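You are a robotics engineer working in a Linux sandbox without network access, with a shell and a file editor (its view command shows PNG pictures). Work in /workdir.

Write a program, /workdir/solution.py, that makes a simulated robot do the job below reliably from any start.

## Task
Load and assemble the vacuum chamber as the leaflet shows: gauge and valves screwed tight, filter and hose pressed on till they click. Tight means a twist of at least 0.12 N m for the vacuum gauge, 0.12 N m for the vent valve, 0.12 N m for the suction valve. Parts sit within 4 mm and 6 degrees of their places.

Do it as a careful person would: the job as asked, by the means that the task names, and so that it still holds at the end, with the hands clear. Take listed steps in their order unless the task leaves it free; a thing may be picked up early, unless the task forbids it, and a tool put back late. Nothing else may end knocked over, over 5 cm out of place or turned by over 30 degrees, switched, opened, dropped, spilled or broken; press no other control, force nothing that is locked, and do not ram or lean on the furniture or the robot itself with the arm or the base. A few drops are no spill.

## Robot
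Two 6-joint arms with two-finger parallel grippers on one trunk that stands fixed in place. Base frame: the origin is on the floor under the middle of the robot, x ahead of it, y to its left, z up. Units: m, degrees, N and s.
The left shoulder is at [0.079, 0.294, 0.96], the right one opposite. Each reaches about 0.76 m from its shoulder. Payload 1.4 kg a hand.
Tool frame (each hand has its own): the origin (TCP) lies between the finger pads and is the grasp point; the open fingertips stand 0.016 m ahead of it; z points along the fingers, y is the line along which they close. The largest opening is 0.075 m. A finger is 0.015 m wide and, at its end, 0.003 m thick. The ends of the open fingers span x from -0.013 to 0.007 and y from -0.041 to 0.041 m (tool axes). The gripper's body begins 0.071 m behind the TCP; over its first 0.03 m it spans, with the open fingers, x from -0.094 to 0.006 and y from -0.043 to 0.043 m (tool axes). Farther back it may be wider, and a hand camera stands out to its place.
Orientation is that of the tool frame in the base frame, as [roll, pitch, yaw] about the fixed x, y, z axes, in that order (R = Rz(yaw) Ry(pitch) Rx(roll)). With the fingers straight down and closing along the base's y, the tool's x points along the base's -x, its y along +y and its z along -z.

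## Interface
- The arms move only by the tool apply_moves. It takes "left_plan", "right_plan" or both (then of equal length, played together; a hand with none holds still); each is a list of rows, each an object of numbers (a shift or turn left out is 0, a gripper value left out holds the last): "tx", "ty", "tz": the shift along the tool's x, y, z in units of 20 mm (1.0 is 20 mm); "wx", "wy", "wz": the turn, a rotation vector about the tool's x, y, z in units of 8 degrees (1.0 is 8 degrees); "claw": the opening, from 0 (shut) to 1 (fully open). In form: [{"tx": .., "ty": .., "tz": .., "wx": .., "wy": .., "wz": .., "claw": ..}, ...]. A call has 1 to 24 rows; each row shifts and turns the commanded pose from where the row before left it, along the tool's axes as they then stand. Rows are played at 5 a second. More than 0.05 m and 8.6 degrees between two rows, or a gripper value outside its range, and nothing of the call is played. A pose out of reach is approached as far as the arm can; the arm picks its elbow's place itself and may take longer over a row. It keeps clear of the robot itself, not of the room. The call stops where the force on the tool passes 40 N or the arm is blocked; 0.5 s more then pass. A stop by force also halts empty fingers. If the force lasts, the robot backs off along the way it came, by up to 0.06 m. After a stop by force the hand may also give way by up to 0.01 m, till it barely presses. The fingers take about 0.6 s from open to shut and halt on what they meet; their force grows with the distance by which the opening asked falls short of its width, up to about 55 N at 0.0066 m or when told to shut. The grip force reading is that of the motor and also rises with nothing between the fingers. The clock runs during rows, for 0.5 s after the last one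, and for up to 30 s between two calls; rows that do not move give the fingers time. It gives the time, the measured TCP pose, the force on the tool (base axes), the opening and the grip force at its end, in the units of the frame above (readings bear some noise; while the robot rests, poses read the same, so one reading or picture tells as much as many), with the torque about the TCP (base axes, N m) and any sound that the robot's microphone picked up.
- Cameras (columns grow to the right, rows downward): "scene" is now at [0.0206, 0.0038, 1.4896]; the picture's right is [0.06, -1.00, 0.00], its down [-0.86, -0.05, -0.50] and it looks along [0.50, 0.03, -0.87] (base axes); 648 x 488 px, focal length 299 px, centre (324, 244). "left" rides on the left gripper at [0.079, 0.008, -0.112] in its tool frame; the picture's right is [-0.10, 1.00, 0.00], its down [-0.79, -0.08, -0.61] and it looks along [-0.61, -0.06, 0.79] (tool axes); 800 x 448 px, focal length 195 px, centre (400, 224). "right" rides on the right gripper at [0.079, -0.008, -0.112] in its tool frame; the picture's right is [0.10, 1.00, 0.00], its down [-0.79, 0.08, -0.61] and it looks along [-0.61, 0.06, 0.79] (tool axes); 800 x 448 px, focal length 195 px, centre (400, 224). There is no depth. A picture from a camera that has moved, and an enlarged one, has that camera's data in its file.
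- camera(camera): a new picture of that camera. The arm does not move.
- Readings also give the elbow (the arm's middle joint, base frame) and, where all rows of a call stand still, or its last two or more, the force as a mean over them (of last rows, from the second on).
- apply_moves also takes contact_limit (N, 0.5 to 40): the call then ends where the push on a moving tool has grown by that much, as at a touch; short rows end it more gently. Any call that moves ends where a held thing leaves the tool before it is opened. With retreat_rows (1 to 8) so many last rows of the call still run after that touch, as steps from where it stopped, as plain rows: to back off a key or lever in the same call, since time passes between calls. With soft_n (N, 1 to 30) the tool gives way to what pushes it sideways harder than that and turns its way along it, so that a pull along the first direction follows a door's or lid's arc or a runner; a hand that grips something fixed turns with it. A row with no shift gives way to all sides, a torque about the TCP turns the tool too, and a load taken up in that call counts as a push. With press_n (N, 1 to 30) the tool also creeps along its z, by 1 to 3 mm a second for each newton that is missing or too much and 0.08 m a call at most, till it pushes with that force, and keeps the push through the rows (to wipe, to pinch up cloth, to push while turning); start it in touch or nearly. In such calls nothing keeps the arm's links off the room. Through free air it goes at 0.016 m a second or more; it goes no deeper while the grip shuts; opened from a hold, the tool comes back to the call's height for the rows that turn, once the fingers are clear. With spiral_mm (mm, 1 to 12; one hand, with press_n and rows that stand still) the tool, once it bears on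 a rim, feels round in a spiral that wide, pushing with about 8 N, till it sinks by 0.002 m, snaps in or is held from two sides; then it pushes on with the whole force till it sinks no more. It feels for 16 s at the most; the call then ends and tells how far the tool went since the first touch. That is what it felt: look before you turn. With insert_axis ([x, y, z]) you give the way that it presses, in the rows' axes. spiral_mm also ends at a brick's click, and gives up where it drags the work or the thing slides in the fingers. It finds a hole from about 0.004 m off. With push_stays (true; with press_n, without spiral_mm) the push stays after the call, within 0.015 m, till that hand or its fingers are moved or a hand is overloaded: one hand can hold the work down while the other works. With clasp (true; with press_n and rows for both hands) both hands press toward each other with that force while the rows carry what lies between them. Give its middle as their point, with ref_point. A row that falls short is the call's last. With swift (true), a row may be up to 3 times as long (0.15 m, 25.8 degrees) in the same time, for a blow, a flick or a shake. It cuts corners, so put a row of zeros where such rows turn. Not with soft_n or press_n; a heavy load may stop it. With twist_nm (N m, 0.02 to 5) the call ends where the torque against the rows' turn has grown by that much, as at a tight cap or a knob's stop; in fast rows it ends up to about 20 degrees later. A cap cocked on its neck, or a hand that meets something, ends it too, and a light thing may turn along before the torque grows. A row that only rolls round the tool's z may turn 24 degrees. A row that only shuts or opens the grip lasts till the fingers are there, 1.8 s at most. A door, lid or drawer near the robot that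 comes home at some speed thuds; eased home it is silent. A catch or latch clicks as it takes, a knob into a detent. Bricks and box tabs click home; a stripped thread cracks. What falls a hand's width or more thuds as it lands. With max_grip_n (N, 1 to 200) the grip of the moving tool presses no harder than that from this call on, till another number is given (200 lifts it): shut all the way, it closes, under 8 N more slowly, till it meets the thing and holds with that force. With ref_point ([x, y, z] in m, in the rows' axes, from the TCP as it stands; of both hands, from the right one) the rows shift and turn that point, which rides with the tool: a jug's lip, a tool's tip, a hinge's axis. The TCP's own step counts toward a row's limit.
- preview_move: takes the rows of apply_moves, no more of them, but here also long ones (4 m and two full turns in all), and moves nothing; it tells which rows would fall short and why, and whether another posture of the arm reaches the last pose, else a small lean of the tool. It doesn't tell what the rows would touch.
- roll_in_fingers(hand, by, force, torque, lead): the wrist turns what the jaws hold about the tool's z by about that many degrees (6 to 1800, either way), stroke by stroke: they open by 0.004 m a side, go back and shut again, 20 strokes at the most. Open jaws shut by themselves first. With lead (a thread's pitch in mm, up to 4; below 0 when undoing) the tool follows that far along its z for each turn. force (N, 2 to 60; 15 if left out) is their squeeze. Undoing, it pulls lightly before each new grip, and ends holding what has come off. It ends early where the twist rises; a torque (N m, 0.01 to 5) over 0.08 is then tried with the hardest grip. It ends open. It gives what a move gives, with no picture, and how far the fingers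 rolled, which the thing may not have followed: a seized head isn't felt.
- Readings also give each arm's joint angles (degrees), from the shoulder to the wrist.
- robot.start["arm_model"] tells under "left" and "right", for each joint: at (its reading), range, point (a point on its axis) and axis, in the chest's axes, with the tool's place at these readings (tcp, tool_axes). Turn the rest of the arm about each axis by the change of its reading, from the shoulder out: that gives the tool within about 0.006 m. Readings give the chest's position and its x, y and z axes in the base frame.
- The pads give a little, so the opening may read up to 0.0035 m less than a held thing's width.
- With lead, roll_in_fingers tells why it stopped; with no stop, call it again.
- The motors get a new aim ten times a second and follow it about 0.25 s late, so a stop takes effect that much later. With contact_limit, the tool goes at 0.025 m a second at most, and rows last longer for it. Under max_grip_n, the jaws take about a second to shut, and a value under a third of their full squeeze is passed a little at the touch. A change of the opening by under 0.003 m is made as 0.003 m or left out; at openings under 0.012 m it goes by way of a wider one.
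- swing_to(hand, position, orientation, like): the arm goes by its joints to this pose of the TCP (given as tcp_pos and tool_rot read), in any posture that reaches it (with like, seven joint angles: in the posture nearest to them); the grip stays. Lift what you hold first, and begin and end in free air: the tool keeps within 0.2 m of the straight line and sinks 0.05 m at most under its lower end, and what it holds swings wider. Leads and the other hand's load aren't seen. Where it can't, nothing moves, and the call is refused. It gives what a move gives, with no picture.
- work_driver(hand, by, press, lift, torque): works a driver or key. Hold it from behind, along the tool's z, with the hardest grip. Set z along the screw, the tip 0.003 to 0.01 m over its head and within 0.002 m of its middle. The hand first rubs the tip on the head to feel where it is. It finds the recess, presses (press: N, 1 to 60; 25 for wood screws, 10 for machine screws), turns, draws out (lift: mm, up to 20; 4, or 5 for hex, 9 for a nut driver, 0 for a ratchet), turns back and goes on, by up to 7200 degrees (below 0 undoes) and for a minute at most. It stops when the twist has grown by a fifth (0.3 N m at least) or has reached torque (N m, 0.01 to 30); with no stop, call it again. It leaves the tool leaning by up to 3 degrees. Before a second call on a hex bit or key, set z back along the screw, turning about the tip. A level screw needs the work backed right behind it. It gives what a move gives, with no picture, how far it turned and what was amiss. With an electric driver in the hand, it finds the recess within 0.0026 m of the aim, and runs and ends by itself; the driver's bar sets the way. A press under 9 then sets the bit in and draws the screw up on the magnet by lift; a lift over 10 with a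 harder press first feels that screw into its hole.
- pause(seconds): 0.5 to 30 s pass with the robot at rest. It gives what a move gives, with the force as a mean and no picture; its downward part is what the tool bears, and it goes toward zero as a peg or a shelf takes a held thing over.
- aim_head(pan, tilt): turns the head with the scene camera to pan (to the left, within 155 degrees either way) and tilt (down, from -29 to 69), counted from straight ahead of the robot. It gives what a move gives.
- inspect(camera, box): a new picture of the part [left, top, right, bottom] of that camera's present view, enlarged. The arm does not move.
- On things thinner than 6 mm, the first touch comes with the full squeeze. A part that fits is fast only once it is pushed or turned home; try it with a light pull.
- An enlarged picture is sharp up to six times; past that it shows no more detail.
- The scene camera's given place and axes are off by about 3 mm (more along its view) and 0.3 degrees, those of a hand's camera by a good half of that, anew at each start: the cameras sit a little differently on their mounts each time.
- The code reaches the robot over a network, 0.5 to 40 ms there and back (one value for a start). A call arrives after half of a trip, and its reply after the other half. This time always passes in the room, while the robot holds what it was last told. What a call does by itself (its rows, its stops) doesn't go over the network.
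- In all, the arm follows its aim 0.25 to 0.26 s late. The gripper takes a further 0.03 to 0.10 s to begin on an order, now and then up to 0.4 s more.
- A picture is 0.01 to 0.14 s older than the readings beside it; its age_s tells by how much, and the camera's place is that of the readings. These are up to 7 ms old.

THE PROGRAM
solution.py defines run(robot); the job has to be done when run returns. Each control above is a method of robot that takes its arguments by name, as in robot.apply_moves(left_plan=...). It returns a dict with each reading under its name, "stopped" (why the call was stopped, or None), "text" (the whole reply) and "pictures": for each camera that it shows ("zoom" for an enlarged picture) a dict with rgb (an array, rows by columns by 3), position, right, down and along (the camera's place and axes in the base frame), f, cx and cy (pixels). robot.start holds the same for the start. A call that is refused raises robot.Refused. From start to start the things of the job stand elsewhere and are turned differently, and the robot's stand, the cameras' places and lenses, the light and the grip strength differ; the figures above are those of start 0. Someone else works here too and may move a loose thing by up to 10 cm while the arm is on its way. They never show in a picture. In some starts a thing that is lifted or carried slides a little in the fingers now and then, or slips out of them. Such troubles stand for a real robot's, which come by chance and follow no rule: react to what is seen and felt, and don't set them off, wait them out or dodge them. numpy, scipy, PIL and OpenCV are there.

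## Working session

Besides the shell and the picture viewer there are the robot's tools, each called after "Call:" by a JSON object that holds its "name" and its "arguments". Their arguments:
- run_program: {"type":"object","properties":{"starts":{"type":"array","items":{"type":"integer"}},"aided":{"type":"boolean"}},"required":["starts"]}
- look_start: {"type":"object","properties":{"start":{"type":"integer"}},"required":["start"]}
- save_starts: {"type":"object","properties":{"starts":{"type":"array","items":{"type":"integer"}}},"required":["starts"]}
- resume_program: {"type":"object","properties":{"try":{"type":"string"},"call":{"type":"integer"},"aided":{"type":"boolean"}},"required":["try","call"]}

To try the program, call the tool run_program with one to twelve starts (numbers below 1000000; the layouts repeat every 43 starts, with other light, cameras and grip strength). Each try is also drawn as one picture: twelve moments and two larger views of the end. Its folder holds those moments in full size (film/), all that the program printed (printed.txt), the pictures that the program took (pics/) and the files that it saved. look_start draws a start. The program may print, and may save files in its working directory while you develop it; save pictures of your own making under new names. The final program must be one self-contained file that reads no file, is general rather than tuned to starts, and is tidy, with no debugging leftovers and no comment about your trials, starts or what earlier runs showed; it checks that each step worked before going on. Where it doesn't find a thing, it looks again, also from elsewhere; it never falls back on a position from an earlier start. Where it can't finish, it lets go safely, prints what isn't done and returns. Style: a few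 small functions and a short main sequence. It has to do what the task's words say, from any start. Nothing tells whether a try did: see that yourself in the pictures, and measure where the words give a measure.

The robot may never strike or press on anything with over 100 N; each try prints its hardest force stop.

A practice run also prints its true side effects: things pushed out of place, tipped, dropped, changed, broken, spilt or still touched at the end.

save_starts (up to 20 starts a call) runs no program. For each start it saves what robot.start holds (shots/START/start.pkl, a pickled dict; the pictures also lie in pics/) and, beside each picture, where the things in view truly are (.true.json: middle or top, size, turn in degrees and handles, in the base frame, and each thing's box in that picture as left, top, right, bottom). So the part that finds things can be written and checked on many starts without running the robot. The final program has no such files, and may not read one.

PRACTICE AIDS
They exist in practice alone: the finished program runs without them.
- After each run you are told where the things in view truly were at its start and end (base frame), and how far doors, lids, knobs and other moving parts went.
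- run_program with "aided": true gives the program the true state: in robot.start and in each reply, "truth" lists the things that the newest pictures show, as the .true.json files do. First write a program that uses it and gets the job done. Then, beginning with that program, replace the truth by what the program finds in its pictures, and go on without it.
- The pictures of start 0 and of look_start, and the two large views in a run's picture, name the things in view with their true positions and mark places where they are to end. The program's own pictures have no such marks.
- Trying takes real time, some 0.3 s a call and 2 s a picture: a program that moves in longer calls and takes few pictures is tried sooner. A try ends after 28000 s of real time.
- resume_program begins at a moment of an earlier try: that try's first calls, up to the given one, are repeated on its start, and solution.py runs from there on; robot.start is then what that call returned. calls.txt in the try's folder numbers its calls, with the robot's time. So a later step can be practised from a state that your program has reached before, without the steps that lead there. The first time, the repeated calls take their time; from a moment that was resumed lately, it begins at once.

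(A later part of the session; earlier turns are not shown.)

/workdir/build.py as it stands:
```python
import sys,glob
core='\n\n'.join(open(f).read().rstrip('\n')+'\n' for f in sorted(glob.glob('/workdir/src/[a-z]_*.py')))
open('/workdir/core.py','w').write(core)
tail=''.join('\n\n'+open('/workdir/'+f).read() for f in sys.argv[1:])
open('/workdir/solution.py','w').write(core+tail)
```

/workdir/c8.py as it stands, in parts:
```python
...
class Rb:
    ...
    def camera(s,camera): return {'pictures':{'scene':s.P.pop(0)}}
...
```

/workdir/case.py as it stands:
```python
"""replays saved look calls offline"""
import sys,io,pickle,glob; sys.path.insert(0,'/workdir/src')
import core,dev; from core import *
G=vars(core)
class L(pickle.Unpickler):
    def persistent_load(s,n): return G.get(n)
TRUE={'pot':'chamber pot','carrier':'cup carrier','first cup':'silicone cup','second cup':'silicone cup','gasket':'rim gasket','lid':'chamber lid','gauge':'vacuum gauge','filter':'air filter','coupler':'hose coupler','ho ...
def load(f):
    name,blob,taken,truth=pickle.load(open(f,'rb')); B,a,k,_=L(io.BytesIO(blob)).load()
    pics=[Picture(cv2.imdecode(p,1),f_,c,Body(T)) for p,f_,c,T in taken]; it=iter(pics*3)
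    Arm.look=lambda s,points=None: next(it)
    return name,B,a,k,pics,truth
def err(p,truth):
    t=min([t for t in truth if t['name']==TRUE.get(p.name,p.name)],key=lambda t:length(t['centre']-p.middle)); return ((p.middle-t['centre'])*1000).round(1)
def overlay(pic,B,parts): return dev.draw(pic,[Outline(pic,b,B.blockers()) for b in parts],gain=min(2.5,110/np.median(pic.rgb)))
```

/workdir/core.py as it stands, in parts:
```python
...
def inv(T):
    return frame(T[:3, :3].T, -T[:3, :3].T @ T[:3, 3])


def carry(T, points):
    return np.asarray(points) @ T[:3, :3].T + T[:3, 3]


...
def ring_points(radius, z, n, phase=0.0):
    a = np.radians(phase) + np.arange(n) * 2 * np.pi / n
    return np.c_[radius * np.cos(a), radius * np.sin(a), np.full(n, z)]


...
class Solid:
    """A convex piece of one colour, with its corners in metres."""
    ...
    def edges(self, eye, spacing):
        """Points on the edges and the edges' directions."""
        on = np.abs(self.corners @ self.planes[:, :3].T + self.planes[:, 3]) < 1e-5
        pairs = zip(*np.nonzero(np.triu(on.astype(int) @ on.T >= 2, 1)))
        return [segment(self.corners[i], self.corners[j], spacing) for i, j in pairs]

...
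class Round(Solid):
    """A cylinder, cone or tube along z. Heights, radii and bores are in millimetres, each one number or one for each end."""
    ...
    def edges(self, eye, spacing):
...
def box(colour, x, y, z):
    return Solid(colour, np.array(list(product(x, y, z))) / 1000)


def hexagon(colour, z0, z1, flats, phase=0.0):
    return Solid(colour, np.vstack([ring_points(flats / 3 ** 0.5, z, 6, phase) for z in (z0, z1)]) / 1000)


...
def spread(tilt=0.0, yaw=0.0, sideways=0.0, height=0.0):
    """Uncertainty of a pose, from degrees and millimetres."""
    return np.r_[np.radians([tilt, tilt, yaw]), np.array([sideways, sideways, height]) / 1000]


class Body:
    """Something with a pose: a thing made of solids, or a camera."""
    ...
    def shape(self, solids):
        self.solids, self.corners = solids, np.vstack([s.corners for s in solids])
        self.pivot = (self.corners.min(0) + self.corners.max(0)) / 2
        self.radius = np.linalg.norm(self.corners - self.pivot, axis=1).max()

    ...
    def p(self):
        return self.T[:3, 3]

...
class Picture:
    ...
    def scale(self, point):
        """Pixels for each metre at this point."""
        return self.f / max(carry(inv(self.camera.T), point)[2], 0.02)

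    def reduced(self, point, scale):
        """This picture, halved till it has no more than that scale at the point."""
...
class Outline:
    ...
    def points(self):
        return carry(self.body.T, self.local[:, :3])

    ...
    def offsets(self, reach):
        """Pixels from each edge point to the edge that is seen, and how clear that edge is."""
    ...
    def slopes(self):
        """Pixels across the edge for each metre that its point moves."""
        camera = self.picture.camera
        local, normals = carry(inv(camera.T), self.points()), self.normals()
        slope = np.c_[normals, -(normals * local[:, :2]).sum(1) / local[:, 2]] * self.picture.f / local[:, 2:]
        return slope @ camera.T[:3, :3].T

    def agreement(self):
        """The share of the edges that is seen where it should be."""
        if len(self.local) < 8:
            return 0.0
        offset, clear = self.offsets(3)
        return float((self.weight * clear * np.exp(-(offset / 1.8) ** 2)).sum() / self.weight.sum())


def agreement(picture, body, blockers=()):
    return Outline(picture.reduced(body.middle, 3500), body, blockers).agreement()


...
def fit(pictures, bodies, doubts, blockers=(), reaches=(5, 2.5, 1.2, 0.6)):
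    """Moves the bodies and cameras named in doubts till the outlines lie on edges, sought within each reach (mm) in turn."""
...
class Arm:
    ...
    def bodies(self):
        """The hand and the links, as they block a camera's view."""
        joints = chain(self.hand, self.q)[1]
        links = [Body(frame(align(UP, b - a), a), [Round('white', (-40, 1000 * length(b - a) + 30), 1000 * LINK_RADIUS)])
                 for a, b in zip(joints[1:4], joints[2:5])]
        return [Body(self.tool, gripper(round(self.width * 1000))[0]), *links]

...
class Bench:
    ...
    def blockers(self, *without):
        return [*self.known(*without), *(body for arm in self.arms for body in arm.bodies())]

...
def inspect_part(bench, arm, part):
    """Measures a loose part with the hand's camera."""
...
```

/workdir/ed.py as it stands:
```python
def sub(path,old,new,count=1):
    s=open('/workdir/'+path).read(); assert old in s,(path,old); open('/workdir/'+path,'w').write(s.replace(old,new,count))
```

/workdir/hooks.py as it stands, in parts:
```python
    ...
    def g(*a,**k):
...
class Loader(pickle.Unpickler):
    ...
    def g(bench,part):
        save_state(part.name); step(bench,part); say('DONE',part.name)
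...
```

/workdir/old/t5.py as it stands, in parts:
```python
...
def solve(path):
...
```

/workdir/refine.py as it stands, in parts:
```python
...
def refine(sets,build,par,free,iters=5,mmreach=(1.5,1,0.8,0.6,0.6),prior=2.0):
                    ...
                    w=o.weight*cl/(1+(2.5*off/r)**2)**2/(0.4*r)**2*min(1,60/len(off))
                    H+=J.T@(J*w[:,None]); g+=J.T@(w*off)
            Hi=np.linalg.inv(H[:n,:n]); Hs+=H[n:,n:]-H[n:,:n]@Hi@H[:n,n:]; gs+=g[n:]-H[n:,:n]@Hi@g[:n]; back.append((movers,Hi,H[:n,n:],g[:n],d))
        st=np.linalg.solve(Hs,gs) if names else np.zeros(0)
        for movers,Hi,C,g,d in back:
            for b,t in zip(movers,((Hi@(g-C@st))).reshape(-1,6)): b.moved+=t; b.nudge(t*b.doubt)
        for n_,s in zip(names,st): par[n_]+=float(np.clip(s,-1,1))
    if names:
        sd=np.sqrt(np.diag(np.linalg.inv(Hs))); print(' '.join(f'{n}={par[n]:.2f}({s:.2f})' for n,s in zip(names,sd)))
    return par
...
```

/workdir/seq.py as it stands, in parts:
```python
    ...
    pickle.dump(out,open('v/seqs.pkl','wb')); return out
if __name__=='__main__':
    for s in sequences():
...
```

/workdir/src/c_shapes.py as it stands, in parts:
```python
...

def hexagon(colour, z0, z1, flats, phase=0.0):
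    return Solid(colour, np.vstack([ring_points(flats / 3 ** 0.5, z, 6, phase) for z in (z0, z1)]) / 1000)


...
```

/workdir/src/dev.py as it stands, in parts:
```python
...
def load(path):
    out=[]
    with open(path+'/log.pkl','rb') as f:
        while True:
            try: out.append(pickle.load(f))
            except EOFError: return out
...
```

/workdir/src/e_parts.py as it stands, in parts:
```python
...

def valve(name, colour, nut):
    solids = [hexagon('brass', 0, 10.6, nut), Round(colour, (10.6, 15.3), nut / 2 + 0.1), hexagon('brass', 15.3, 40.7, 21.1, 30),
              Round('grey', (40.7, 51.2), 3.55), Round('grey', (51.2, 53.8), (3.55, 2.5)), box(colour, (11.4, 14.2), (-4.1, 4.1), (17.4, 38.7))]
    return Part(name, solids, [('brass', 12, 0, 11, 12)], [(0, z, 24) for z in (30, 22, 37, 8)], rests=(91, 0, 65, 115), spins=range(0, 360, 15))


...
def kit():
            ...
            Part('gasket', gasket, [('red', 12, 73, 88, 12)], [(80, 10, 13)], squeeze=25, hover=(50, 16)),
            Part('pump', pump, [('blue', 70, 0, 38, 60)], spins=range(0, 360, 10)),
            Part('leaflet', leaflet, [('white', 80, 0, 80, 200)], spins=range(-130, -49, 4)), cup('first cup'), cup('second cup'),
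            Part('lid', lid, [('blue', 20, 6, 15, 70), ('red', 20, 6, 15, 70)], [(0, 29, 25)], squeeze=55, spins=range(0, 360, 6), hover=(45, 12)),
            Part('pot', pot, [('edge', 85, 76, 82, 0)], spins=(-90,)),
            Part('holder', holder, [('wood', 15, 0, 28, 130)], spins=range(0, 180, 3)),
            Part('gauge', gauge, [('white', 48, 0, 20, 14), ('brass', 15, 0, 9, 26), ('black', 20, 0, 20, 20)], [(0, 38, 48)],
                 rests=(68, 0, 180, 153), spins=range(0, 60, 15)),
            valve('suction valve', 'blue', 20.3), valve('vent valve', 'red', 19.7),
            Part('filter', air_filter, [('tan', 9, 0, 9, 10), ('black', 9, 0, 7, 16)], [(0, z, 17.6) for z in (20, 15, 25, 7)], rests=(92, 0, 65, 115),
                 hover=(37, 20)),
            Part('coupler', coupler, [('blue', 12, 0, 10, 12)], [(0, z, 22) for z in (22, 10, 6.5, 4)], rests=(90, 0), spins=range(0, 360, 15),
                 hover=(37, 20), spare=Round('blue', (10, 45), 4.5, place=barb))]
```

View /workdir/v/m.jpg

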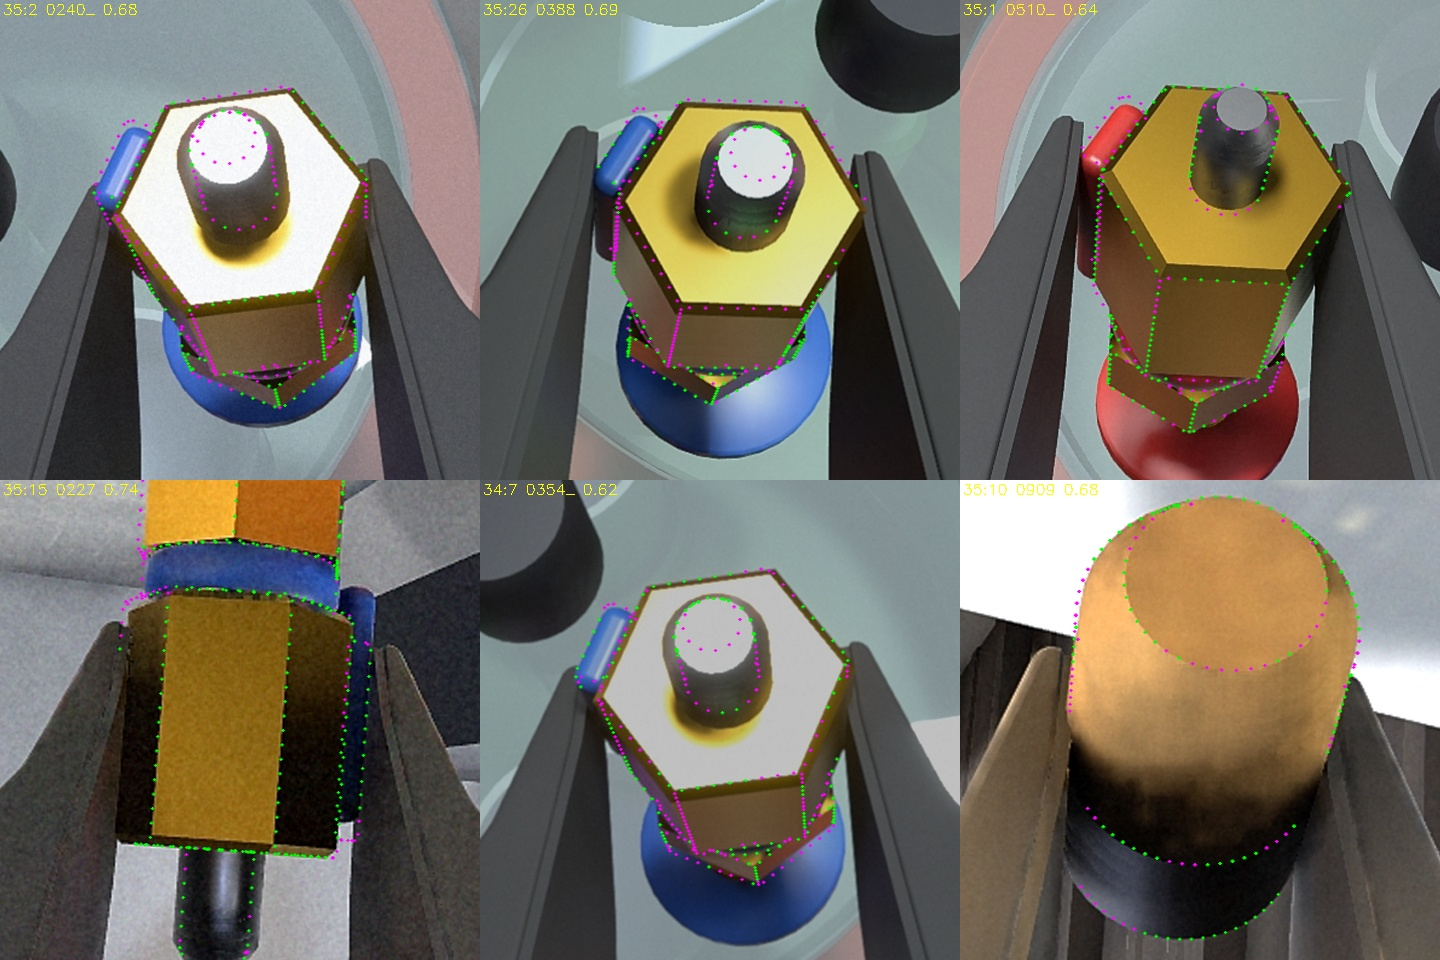

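```bash
cd /workdir && cat > shape2.py <<'E'
"""refines shape parameters on saved pictures"""
from seq import *
import random
class O2(Outline):
    def keep(self,mask):
        if not hasattr(self,'which'): self.which=np.arange(len(self.local))
        self.which=self.which[mask]; self.local=self.local[mask]
def gather(name,n=60):
    R=pickle.load(open('v/bench_old.pkl','rb')); out=[]
    for s in R:
        rs=[r for r in s if r['name']==name and r['ok'] and r['sharp']>0.55 and abs(r['tilt']-r['true'])<4]
        for r in rs[:2]:
            _,B,a,k,pics,truth=load(r['f']); pics[0].rgb=np.uint8(pics[0].rgb); out.append((pics[0],r['T'],a[1].bodies()[:1],r['view']))
    for f in sorted(glob.glob('runs/03[45]*/f*_part_%s.jpg'%name.replace(' ','_')))[::2]:
        _,B,a,k,pics,truth=load(f.replace('/f0','/case_0').rsplit('_part_',1)[0]+'_inspect_part.pkl')
        try: core.inspect_part(*a,**k)
        except Trouble: continue
        if a[2].sharp>0.6: out.append((pics[0],a[2].T,B.blockers(a[2]),-1))
    random.seed(1); random.shuffle(out); return out[:n]
def refine(cases,build,par,fixed=(),reaches=(1.2,0.8,0.6,0.5,0.4,0.4)):
    names=[n for n in par if n not in fixed]; bodies=[Body(T,build(par)) for _,T,_,_ in cases]
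    for mmr in reaches:
        S=build(par); SD=[build({**par,n:par[n]+0.003}) for n in names]; Hs=np.eye(len(names))/1.0; gs=np.zeros(len(names)); ag=[]
        for (pic,_,bl,_),b in zip(cases,bodies):
            b.shape(S); fit([pic],[b],{b:spread(3,3,2,2)},bl,(mmr,)); v=pic.reduced(b.middle,6500/mmr); o=O2(v,b,bl); ag.append(agreement(pic,b,bl))
            r=max(2,round(mmr/1000*v.scale(b.middle))); off,cl=o.offsets(r); sl=o.slopes(); X=o.points(); J=np.zeros((len(X),6+len(names)))
            J[:,:6]=np.c_[np.cross(X-b.middle,sl),sl]*spread(5,5,5,5); eye=carry(inv(b.T),v.camera.p); base=[np.vstack(s.edges(eye,o.spacing)) for s in S]
            for k,sd in enumerate(SD):
                d=[np.zeros_like(e) if np.array_equal(x.corners,y.corners) or len(e2:=np.vstack(x.edges(eye,o.spacing)))!=len(e) else e2-e for x,y,e in zip(sd,S,base)]
                J[:,6+k]=(((np.vstack(d)[o.which,:3]/0.003).clip(-0.003,0.003)@b.T[:3,:3].T)*sl).sum(1)
            w=o.weight*cl/(1+(2.5*off/r)**2)**2/(0.4*r)**2*min(1,60/len(off)); H=J.T@(J*w[:,None]); g=J.T@(w*off); Hi=np.linalg.inv(H[:6,:6]+np.eye(6))
            Hs+=H[6:,6:]-H[6:,:6]@Hi@H[:6,6:]; gs+=g[6:]-H[6:,:6]@Hi@g[:6]
        for n,s in zip(names,np.linalg.solve(Hs,gs)): par[n]+=float(np.clip(1.5*s,-0.6,0.6))
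        print('agree %.3f'%np.mean(ag),end=' ')
    sd=np.sqrt(np.diag(np.linalg.inv(Hs))); print(len(cases),' '.join(f'{n}={par[n]:.2f}({s:.2f})' for n,s in zip(names,sd)),flush=True)
    return bodies
def bevelled(colour,z0,z1,flats,c0,c1,phase=0,d0=None,d1=None):
    rings=[(z0,flats-2*c0),(z0+(d0 or c0),flats),(z1-(d1 or c1),flats),(z1,flats-2*c1)]
    return Solid(colour,np.vstack([ring_points(f/3**0.5,z,6,phase) for z,f in rings])/1000)
if __name__=='__main__':
    name=sys.argv[1]; colour='blue' if name[0]=='s' else 'red'; cv2.setNumThreads(1)
    def build(p): return [hexagon('brass',0,p['nz'],p['nut']),Round(colour,(p['nz'],p['b0']),p['ring']),bevelled('brass',p['b0'],p['b1'],p['af'],p['c0'],p['c1'],30,None,p['d1']),
        Round('grey',(p['b1'],p['n1']),p['nr']),Round('grey',(p['n1'],p['top']),(p['nr'],p['tr'])),box(colour,(p['h0'],p['h1']),(-p['hw'],p['hw']),(p['hz0'],p['hz1']))]
    par=dict(nz=10.6,nut=20,b0=15.3,ring=10.1,b1=41,af=20.9,c0=0.9,c1=0.9,d1=0.9,n1=51.2,nr=4.2 if name[0]=='s' else 3.6,top=54,tr=3 if name[0]=='s' else 2.5,h0=11.4,h1=14.2,hw=4.1,hz0=17.4,hz1=38)
    refine(gather(name),build,par,('top',))
E
(python shape2.py 'suction valve' > v/s1.txt 2>&1 &  python shape2.py 'vent valve' > v/s2.txt 2>&1; wait); cat v/s1.txt v/s2.txt
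```

```text
agree 0.725 agree 0.759 agree 0.762 agree 0.763 agree 0.763 agree 0.763 60 nz=10.75(0.04) nut=20.01(0.04) b0=15.59(0.04) ring=10.31(0.03) b1=41.89(0.04) af=21.17(0.04) c0=0.97(0.04) c1=0.92(0.02) d1=1.12(0.04) n1=51.78(0.06) nr=4.69(0.02) tr=3.23(0.03) h0=11.62(0.04) h1=14.21(0.05) hw=4.23(0.05) hz0=17.42(0.38) hz1=37.32(0.09)
agree 0.711 agree 0.737 agree 0.736 agree 0.736 agree 0.734 agree 0.732 60 nz=10.52(0.06) nut=20.02(0.04) b0=15.41(0.07) ring=10.39(1.00) b1=41.93(0.06) af=21.16(0.04) c0=0.92(0.05) c1=0.83(0.02) d1=1.63(0.06) n1=51.31(0.07) nr=3.65(0.02) tr=2.39(0.03) h0=11.68(0.04) h1=14.21(0.04) hw=4.12(0.04) hz0=17.89(0.33) hz1=36.86(0.10)
```

```bash
cd /workdir && python - <<'E'
from ed import sub
sub('src/c_shapes.py',"""def hexagon(colour, z0, z1, flats, phase=0.0):
    return Solid(colour, np.vstack([ring_points(flats / 3 ** 0.5, z, 6, phase) for z in (z0, z1)]) / 1000)""",
"""def hexagon(colour, z0, z1, flats, phase=0.0, bevel=0.0):
    rings = {(z0, flats - 2 * bevel), (z0 + bevel, flats), (z1 - bevel, flats), (z1, flats - 2 * bevel)}
    return Solid(colour, np.vstack([ring_points(width / 3 ** 0.5, z, 6, phase) for z, width in sorted(rings)]) / 1000)""")
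sub('src/e_parts.py',"""def valve(name, colour, nut):
    solids = [hexagon('brass', 0, 10.6, nut), Round(colour, (10.6, 15.3), nut / 2 + 0.1), hexagon('brass', 15.3, 40.7, 21.1, 30),
              Round('grey', (40.7, 51.2), 3.55), Round('grey', (51.2, 53.8), (3.55, 2.5)), box(colour, (11.4, 14.2), (-4.1, 4.1), (17.4, 38.7))]""",
"""def valve(name, colour, nipple):
    solids = [hexagon('brass', 0, 10.6, 20), Round(colour, (10.6, 15.5), 10.3), hexagon('brass', 15.5, 41.9, 21.15, 30, 0.95), Round('grey', (41.9, 51.6), nipple),
              Round('grey', (51.6, 54), (nipple, nipple - 1.35)), box(colour, (11.6, 14.2), (-4.2, 4.2), (17.5, 37.2))]""")
sub('src/e_parts.py',"valve('suction valve', 'blue', 20.3), valve('vent valve', 'red', 19.7)","valve('suction valve', 'blue', 4.7), valve('vent valve', 'red', 3.65)")
E
python build.py; python big.py 34:7:771 34:14:655 34:5:761 34:25:846 35:10:945 35:2:518 35:10:252 34:3:739
```

```text
Traceback (most recent call last):
  File "/workdir/big.py", line 15, in <module>
    if __name__=='__main__': big([glob.glob('runs/0%s_start%s/case_%04d_*'%(*x.split(':')[:2],int(x.split(':')[2])))[0] for x in sys.argv[1:]])
                                  ~~~~~~~~~~~~~~~~~~~~~~~~~~~~~~~~~~~~~~~~~~~~~~~~~~~~~~~~~~~~~~~~~~~~~~~~~~~~~~~~~~^^^
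IndexError: list index out of range
```

```bash
cd /workdir && python - <<'E'
import cv2
im=cv2.imread('v/m.jpg'); cv2.imwrite('v/m2.jpg',cv2.resize(im,None,fx=0.8,fy=0.8,interpolation=cv2.INTER_AREA))
E
```

```text
(no output)
```

View /workdir/v/m2.jpg

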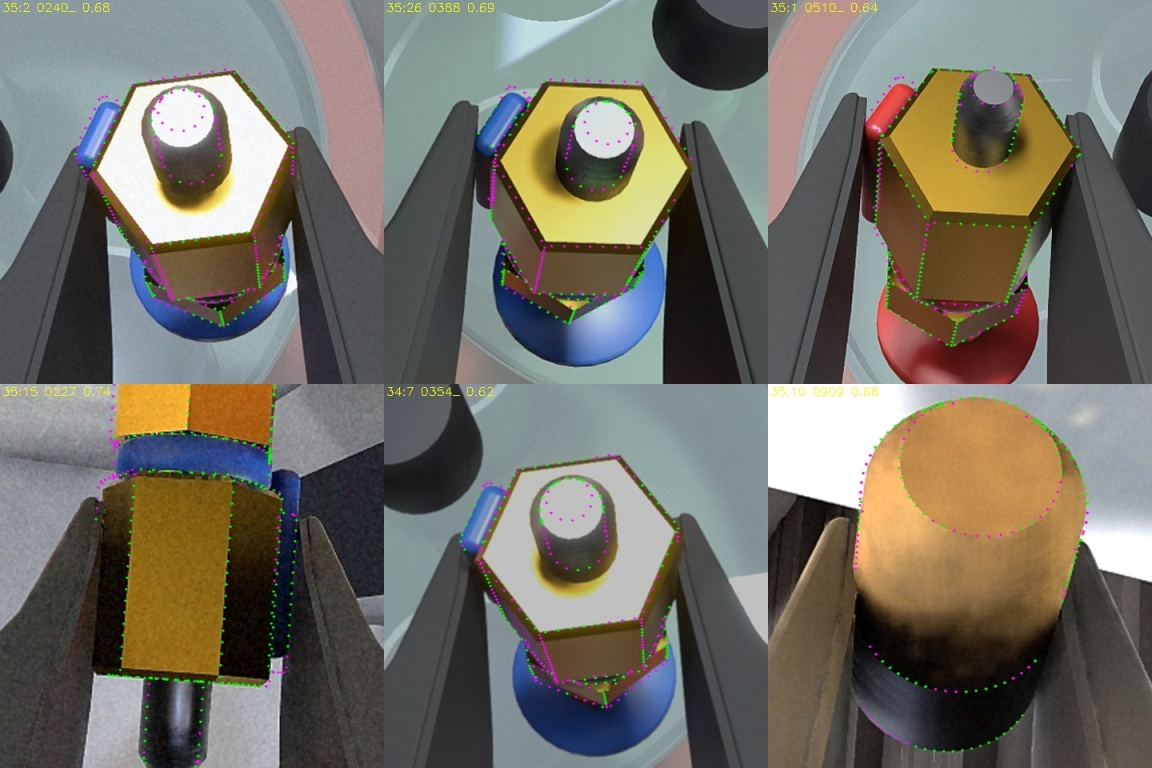

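```bash
cd /workdir && ls && wc -l src/*.py && cat src/a_base.py src/c_shapes.py
```

```text
bench1.py
big.py
build.py
c1.py
c2.py
c3.py
c4.py
c5.py
c6.py
c7.py
c8.py
c9.py
case.py
cl.py
core.py
d1.py
d2.py
d3.py
d4.py
d5.py
drift.py
ed.py
ev.py
ev2.py
hooks.py
kp.py
lag.py
lg.sh
lq.sh
m1.py
mock.py
mont.py
off.py
old
p1.py
p2.py
p3.py
p4.py
p5.py
p6.py
p7.py
par.sh
pics
q1.py
q2.py
q3.py
r1.py
r2.py
r3.py
r4.py
refine.py
rows.py
runs
scans.py
seq.py
seq2.py
shape2.py
shots
solution.py
src
st1.py
start0
v
x1.py
x2.py
x3.py
x4.py
x5.py
x6.py
x7.py
xr.py
  190 src/a_base.py
  191 src/c_shapes.py
  172 src/d_fit.py
   56 src/dev.py
   84 src/e_parts.py
  161 src/f_arm.py
  278 src/g_plan.py
  338 src/h_find.py
  236 src/i_job.py
  226 src/j_steps.py
   77 src/k_main.py
 2009 total
"""Loads and assembles the vacuum chamber as its leaflet shows."""
import math
import re
from contextlib import suppress
from copy import copy
from functools import lru_cache
from itertools import accumulate, product, takewhile

import cv2
import numpy as np
from scipy import ndimage
from scipy.optimize import least_squares
from scipy.spatial import ConvexHull, Delaunay, KDTree
from scipy.spatial.transform import Rotation

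UP = np.array([0.0, 0.0, 1.0])
SIDE = {'left': 1.0, 'right': -1.0}


class Trouble(Exception):
    """A step did not work."""


class OutOfReach(Trouble):
    """No hand can take a part as it lies."""


# ---------------------------------------------------------------- geometry

def unit(v):
    v = np.asarray(v, float)
    return v / (np.linalg.norm(v, axis=-1, keepdims=True) + 1e-12)


def length(v):
    return math.hypot(*v)


def flat(v):
    return np.array([v[0], v[1], 0.0])


def heading(degrees):
    return np.array([np.cos(np.radians(degrees)), np.sin(np.radians(degrees)), 0.0])


def bearing(v):
    return float(np.degrees(np.arctan2(v[1], v[0])))


def wrap(degrees, period=360.0):
    return (degrees + period / 2) % period - period / 2


def angle(a, b):
    return float(np.degrees(np.arccos(np.clip(unit(a) @ unit(b), -1, 1))))


def rot(vector):
    return cv2.Rodrigues(np.array(vector, float))[0]


def turn(axis, degrees):
    return rot(np.multiply(axis, np.radians(degrees) / math.hypot(*axis)))


def rotvec(R):
    return Rotation.from_matrix(R).as_rotvec()


def align(a, b):
    """The shortest turn that takes direction a to direction b."""
    axis = np.cross(unit(a), unit(b))
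    return turn(axis if length(axis) > 1e-9 else np.cross(a, [0.6, 0.8, 0.1]), angle(a, b))


def frame(R=None, p=(0, 0, 0)):
    T = np.eye(4)
    T[:3, :3] = np.eye(3) if R is None else R
    T[:3, 3] = p
    return T


def inv(T):
    return frame(T[:3, :3].T, -T[:3, :3].T @ T[:3, 3])


def carry(T, points):
    return np.asarray(points) @ T[:3, :3].T + T[:3, 3]


def shifted(T, by):
    return frame(T[:3, :3], T[:3, 3] + by)


def spun(T, degrees):
    """The pose T turned about its own z."""
    return T @ frame(turn(UP, degrees))


def yawed(T, degrees):
    """The pose T turned about the vertical through it."""
    return frame(turn(UP, degrees) @ T[:3, :3], T[:3, 3])


def at(x, y, z=0.0):
    return frame(p=np.array([x, y, z]) / 1000)


def blend(A, B, t):
    return frame(A[:3, :3] @ rot(t * rotvec(A[:3, :3].T @ B[:3, :3])), A[:3, 3] + t * (B[:3, 3] - A[:3, 3]))


def gap(A, B):
    """Distance (m) and angle (degrees) between two poses."""
    return length(A[:3, 3] - B[:3, 3]), np.degrees(length(rotvec(A[:3, :3].T @ B[:3, :3])))


def between(poses, metres, degrees):
    """These poses, with so many put in that no step is longer than given."""
    filled = poses[:1]
    for a, b in zip(poses, poses[1:]):
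        n = max(1, int(np.ceil((np.array(gap(a, b)) / (metres, degrees)).max())))
        filled += [blend(a, b, k / n) for k in range(1, n + 1)]
    return filled


def tool_down(p, yaw=0.0, pitch=0.0):
    """Fingers down; at yaw 0 the hand camera is toward the robot, and pitch lowers it."""
    return frame(turn(UP, yaw) @ turn([0, 1, 0], 180 - pitch), p)


# ---------------------------------------------------------------- kinematics

JOINT_AXES = np.array([[0, 0, 1], [0, 1, 0], [0, 1, 0], [0, 1, 0], [-1, 0, 0], [0, 0, -1]], float)
JOINT_POINTS = np.array([[0, 0, -0.0409], [0.02, 0, 0], [0.02, 0, 0.264], [0.265, 0, 0.324],
                         [0.265, 0, 0.25], [0.265, 0, 0.2147]])
JOINT_ZERO = np.array([0, 0, 90, 90, 90, 0.0])
JOINT_RANGE = np.array([[-148, 148], [-88, 118], [24, 175], [-88, 88], [2, 178], [-118, 118.0]])
TWISTS = np.array([np.r_[np.c_[np.cross(np.eye(3), axis), np.cross(point, axis)], np.zeros((1, 4))] for axis, point in zip(JOINT_AXES, JOINT_POINTS)])
TOOL_AT_ZERO = tool_down([0.221, 0, 0.0837])
WRIST_IN_TOOL = np.array([-0.044, 0.0, -0.1663])


def shoulder(hand):
    return np.array([0.06, 0.3 * SIDE[hand], 0.96])


def mirrored(hand, q):
    """Joint angles as the right arm counts them."""
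    return np.array([-q[0], q[1], q[2], q[3], 180 - q[4], -q[5]]) if hand == 'left' else np.array(q, float)


def chain(hand, q):
    """Tool pose, joint points and joint axes at the angles q (counted as for the right arm)."""
    angles = np.radians(q - JOINT_ZERO)[:, None, None]
    steps = np.eye(4) + np.sin(angles) * TWISTS + (1 - np.cos(angles)) * (TWISTS @ TWISTS)
    links = np.array(list(accumulate(steps, np.matmul, initial=frame(p=shoulder(hand)))))[1:]
    points, axes = (np.einsum('kij,kj->ki', links[:, :3, :3], x) for x in (JOINT_POINTS, JOINT_AXES))
    return links[-1] @ TOOL_AT_ZERO, points + links[:, :3, 3], axes


def leverage(hand, q, point=(0, 0, 0)):
    """The torque on each joint of a newton of weight at this point of the tool."""
    T, points, axes = chain(hand, q)
    levers = carry(T, point) - points
    return levers[:, 0] * axes[:, 1] - levers[:, 1] * axes[:, 0]


def solve_arm(hand, T):
    """Joint angles for a tool pose, or None if it is too far."""
    wrist = carry(T, WRIST_IN_TOOL) - shoulder(hand)
    swing = bearing(wrist)
    R = turn(UP, -swing) @ T[:3, :3]
    z = R[:, 2]
    pitch = np.arctan2(-z[0], -z[2])
    side = -np.degrees(np.arcsin(np.clip(z[1], -1, 1)))
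    rest = (turn([0, 1, 0], np.degrees(pitch)) @ turn([-1, 0, 0], side)).T @ R @ turn([0, 1, 0], 180)
    x, h = np.hypot(*wrist[:2]) - 0.02 + 0.074 * np.sin(pitch), wrist[2] + 0.074 * np.cos(pitch)
    upper, fore, reach = 0.264, np.hypot(0.245, 0.06), np.hypot(x, h)
    if not abs(upper - fore) + 0.01 < reach < upper + fore - 0.002:
        return None
    lift = np.degrees(np.arctan2(x, h) - np.arccos((upper ** 2 + reach ** 2 - fore ** 2) / (2 * upper * reach)))
    elbow = np.degrees(np.arccos((reach ** 2 - upper ** 2 - fore ** 2) / (2 * upper * fore)) + np.arctan2(0.06, 0.245))
    return np.array([swing, lift, elbow, np.degrees(pitch) - lift - elbow + 180, 90 + side, -bearing(rest[:, 0])])


def joint_room(q):
    """Degrees that the tightest joint has left; the wrist bends less far when the elbow is stretched."""
    return -99.0 if q is None else float(min(np.minimum(q - JOINT_RANGE[:, 0], JOINT_RANGE[:, 1] - q).min(), 77 + q[2] / 8 - q[3]))
# ---------------------------------------------------------------- shapes

# Log brightness, red against green and yellow against blue, each compared with the grey bench: mean and spread.
COLOURS = {
    'grey': ((0, 0, 0), None),
    'black': ((-0.65, 0, -0.03), (0.3, 0.08, 0.11)),
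    'white': ((0.75, 0, 0), (0.27, 0.08, 0.1)),
    'brass': ((-0.2, 0.3, 0.85), (0.7, 0.14, 0.27)),
    'tan': ((0.14, 0.25, 0.47), (0.35, 0.07, 0.13)),
    'wood': ((0.45, 0.1, 0.27), (0.3, 0.1, 0.12)),
    'red': ((0, 1.0, 0.55), (0.6, 0.33, 0.22)),
    'blue': ((0, -0.37, -0.85), (0.6, 0.2, 0.35)),
    'green': ((0, -0.75, 0.18), (0.6, 0.28, 0.18)),
    'purple': ((-0.1, 0.35, -0.55), (0.7, 0.18, 0.24)),
}


def ring_points(radius, z, n, phase=0.0):
    a = np.radians(phase) + np.arange(n) * 2 * np.pi / n
    return np.c_[radius * np.cos(a), radius * np.sin(a), np.full(n, z)]


def planes(corners):
    return np.unique(ConvexHull(corners).equations.round(7), axis=0).astype(np.float32)


def segment(a, b, spacing):
    n = max(1, int(length(b - a) / spacing))
    return np.c_[a + np.outer((np.arange(n) + 0.5) / n, b - a), np.tile(unit(b - a), (n, 1))]


class Solid:
    """A convex piece of one colour, with its corners in metres."""
    place = np.eye(4)

    def __init__(self, colour, corners):
        self.colour, self.corners = colour, np.array(corners, float)
        self.planes, self.bore = planes(self.corners), None

    def moved(self, T):
        solid = copy(self)
        solid.corners, solid.place = carry(T, self.corners), T @ self.place
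        solid.planes, solid.bore = [None if faces is None else np.float32(faces @ inv(T)) for faces in (self.planes, self.bore)]
        return solid

    def edges(self, eye, spacing):
        """Points on the edges and the edges' directions."""
        on = np.abs(self.corners @ self.planes[:, :3].T + self.planes[:, 3]) < 1e-5
        pairs = zip(*np.nonzero(np.triu(on.astype(int) @ on.T >= 2, 1)))
        return [segment(self.corners[i], self.corners[j], spacing) for i, j in pairs]

    def distance(self, points):
        outside = (self.planes[:, :3] @ points.T + self.planes[:, 3:]).max(0)
        return outside if self.bore is None else np.maximum(outside, -(self.bore[:, :3] @ points.T + self.bore[:, 3:]).max(0))

    def skin(self, spacing):
        """Points all over the surface."""
        points = []
        for corners in self.corners[ConvexHull(self.corners).simplices]:
            n = int(np.ptp(corners, axis=0).max() / spacing) + 1
            points.append(np.array([(i, j, n - i - j) for i in range(n + 1) for j in range(n + 1 - i)]) @ corners / n)
        points = np.vstack([self.corners, *points])
        first = np.unique((points / spacing).round(), axis=0, return_index=True)[1]
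        return points[np.union1d(first, np.arange(len(self.corners)))]


class Round(Solid):
    """A cylinder, cone or tube along z. Heights, radii and bores are in millimetres, each one number or one for each end."""

    def __init__(self, colour, z, radius, bore=None, place=np.eye(4)):
        self.place, n = place, 48 if np.max(radius) > 50 else 20
        self.ends, *inner = [np.c_[z, np.broadcast_to(r, 2)] / 1000 for r in (radius, bore) if r is not None]
        self.rings = np.vstack([self.ends, *inner])
        hull = lambda ends: carry(place, np.vstack([ring_points(r * (1 + 3.3 / n ** 2), h, n) for h, r in ends]))
        super().__init__(colour, hull(self.ends))
        if inner:
            self.bore = planes(hull(inner[0]))
            self.bore = self.bore[np.abs(self.bore[:, :3] @ place[:3, 2]) < 0.99]

    def edges(self, eye, spacing):
        found = []
        for z, r in self.rings:
            n = max(12, int(2 * np.pi * r / spacing))
            found.append(np.c_[ring_points(r, z, n), ring_points(1, 0, n, 90)])
        (z0, r0), (z1, r1) = self.ends
        eye = carry(inv(self.place), eye)
        cosine = (r0 + (r1 - r0) * (eye[2] - z0) / (z1 - z0)) / (np.hypot(*eye[:2]) + 1e-9)
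        for side in (-1, 1) if abs(cosine) < 1 else ():
            out = heading(bearing(eye) + side * np.degrees(np.arccos(cosine)))
            found.append(segment(out * r0 + UP * z0, out * r1 + UP * z1, spacing))
        return [np.c_[carry(self.place, e[:, :3]), e[:, 3:] @ self.place[:3, :3].T] for e in found]


def box(colour, x, y, z):
    return Solid(colour, np.array(list(product(x, y, z))) / 1000)


def hexagon(colour, z0, z1, flats, phase=0.0, bevel=0.0):
    rings = {(z0, flats - 2 * bevel), (z0 + bevel, flats), (z1 - bevel, flats), (z1, flats - 2 * bevel)}
    return Solid(colour, np.vstack([ring_points(width / 3 ** 0.5, z, 6, phase) for z, width in sorted(rings)]) / 1000)


def span(faces, eye, rays, shrink):
    """Where rays enter and leave a convex piece, and through which faces."""
    toward = rays @ faces[:, :3].T
    t = -(faces[:, :3] @ eye + faces[:, 3] + np.float32(shrink)) / np.where(toward == 0, np.float32(1e-12), toward)
    enter, leave = np.where(toward < 0, t, -9), np.where(toward >= 0, t, 9)
    return enter.max(1), leave.min(1), enter.argmax(1), leave.argmin(1)


def spread(tilt=0.0, yaw=0.0, sideways=0.0, height=0.0):
    """Uncertainty of a pose, from degrees and millimetres."""
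    return np.r_[np.radians([tilt, tilt, yaw]), np.array([sideways, sideways, height]) / 1000]


class Body:
    """Something with a pose: a thing made of solids, or a camera."""

    def __init__(self, T, solids=()):
        self.T, self.pivot = T, np.zeros(3)
        if solids:
            self.shape(solids)

    def shape(self, solids):
        self.solids, self.corners = solids, np.vstack([s.corners for s in solids])
        self.pivot = (self.corners.min(0) + self.corners.max(0)) / 2
        self.radius = np.linalg.norm(self.corners - self.pivot, axis=1).max()

    @property
    def p(self):
        return self.T[:3, 3]

    @property
    def axis(self):
        return self.T[:3, 2]

    @property
    def middle(self):
        return carry(self.T, self.pivot)

    @property
    def hull(self):
        return carry(self.T, self.corners)

    def nudge(self, twist):
        R, middle = rot(twist[:3]), self.middle
        self.T = frame(R, middle + twist[3:] - R @ middle) @ self.T

    def distance(self, points):
        local = carry(inv(self.T), points)
        return np.min([solid.distance(local) for solid in self.solids], axis=0)

    def hit(self, eye, rays, shrink=0.0):
        """Distance, colour and surface normal of what each ray from the eye meets first."""
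        eye, rays = np.float32(carry(inv(self.T), eye)), np.float32(rays @ self.T[:3, :3])
        depth, colour, normal = np.full(len(rays), 9.0), np.zeros((len(rays), 3)), np.zeros((len(rays), 3))
        if not (np.linalg.norm(np.cross(rays, self.pivot - eye), axis=1) < self.radius + 0.002).any():
            return depth, colour, normal
        for solid in self.solids:
            t, out, face, _ = span(solid.planes, eye, rays, shrink)
            facing = solid.planes[face, :3]
            if solid.bore is not None:
                a, b, _, face = span(solid.bore, eye, rays, -shrink)
                hollow = (a < t) & (t < b)
                t, facing = np.where(hollow, b, t), np.where(hollow[:, None], -solid.bore[face, :3], facing)
            first = (t > 0) & (t < out) & (t < depth)
            depth[first], colour[first], normal[first] = t[first], COLOURS[solid.colour][0], facing[first]
        return depth, colour, normal


class Cloud:
    """Points that stand for a thin, bent thing."""
    middle, radius = np.zeros(3), np.inf

    def __init__(self, points):
        self.points = np.reshape(points, (-1, 3))
        self.tree = KDTree(self.points)

    def spaced(self, middle, nearest, farthest):
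        """Some of the points, 15 mm apart, that are so far from middle; the nearest first."""
        chosen = []
        for point in sorted(self.points, key=lambda point: length(point - middle)):
            if nearest < length(point - middle) < farthest and all(length(point - other) > 0.015 for other in chosen):
                chosen.append(self.points[self.tree.query_ball_point(point, 0.007)].mean(0))
        return chosen

    def distance(self, points):
        distances = points[:, 2] - self.points[:, 2].max(initial=0)
        low = distances < 0.06
        distances[low] = self.tree.query(points[low], distance_upper_bound=0.1)[0]
        return distances
```

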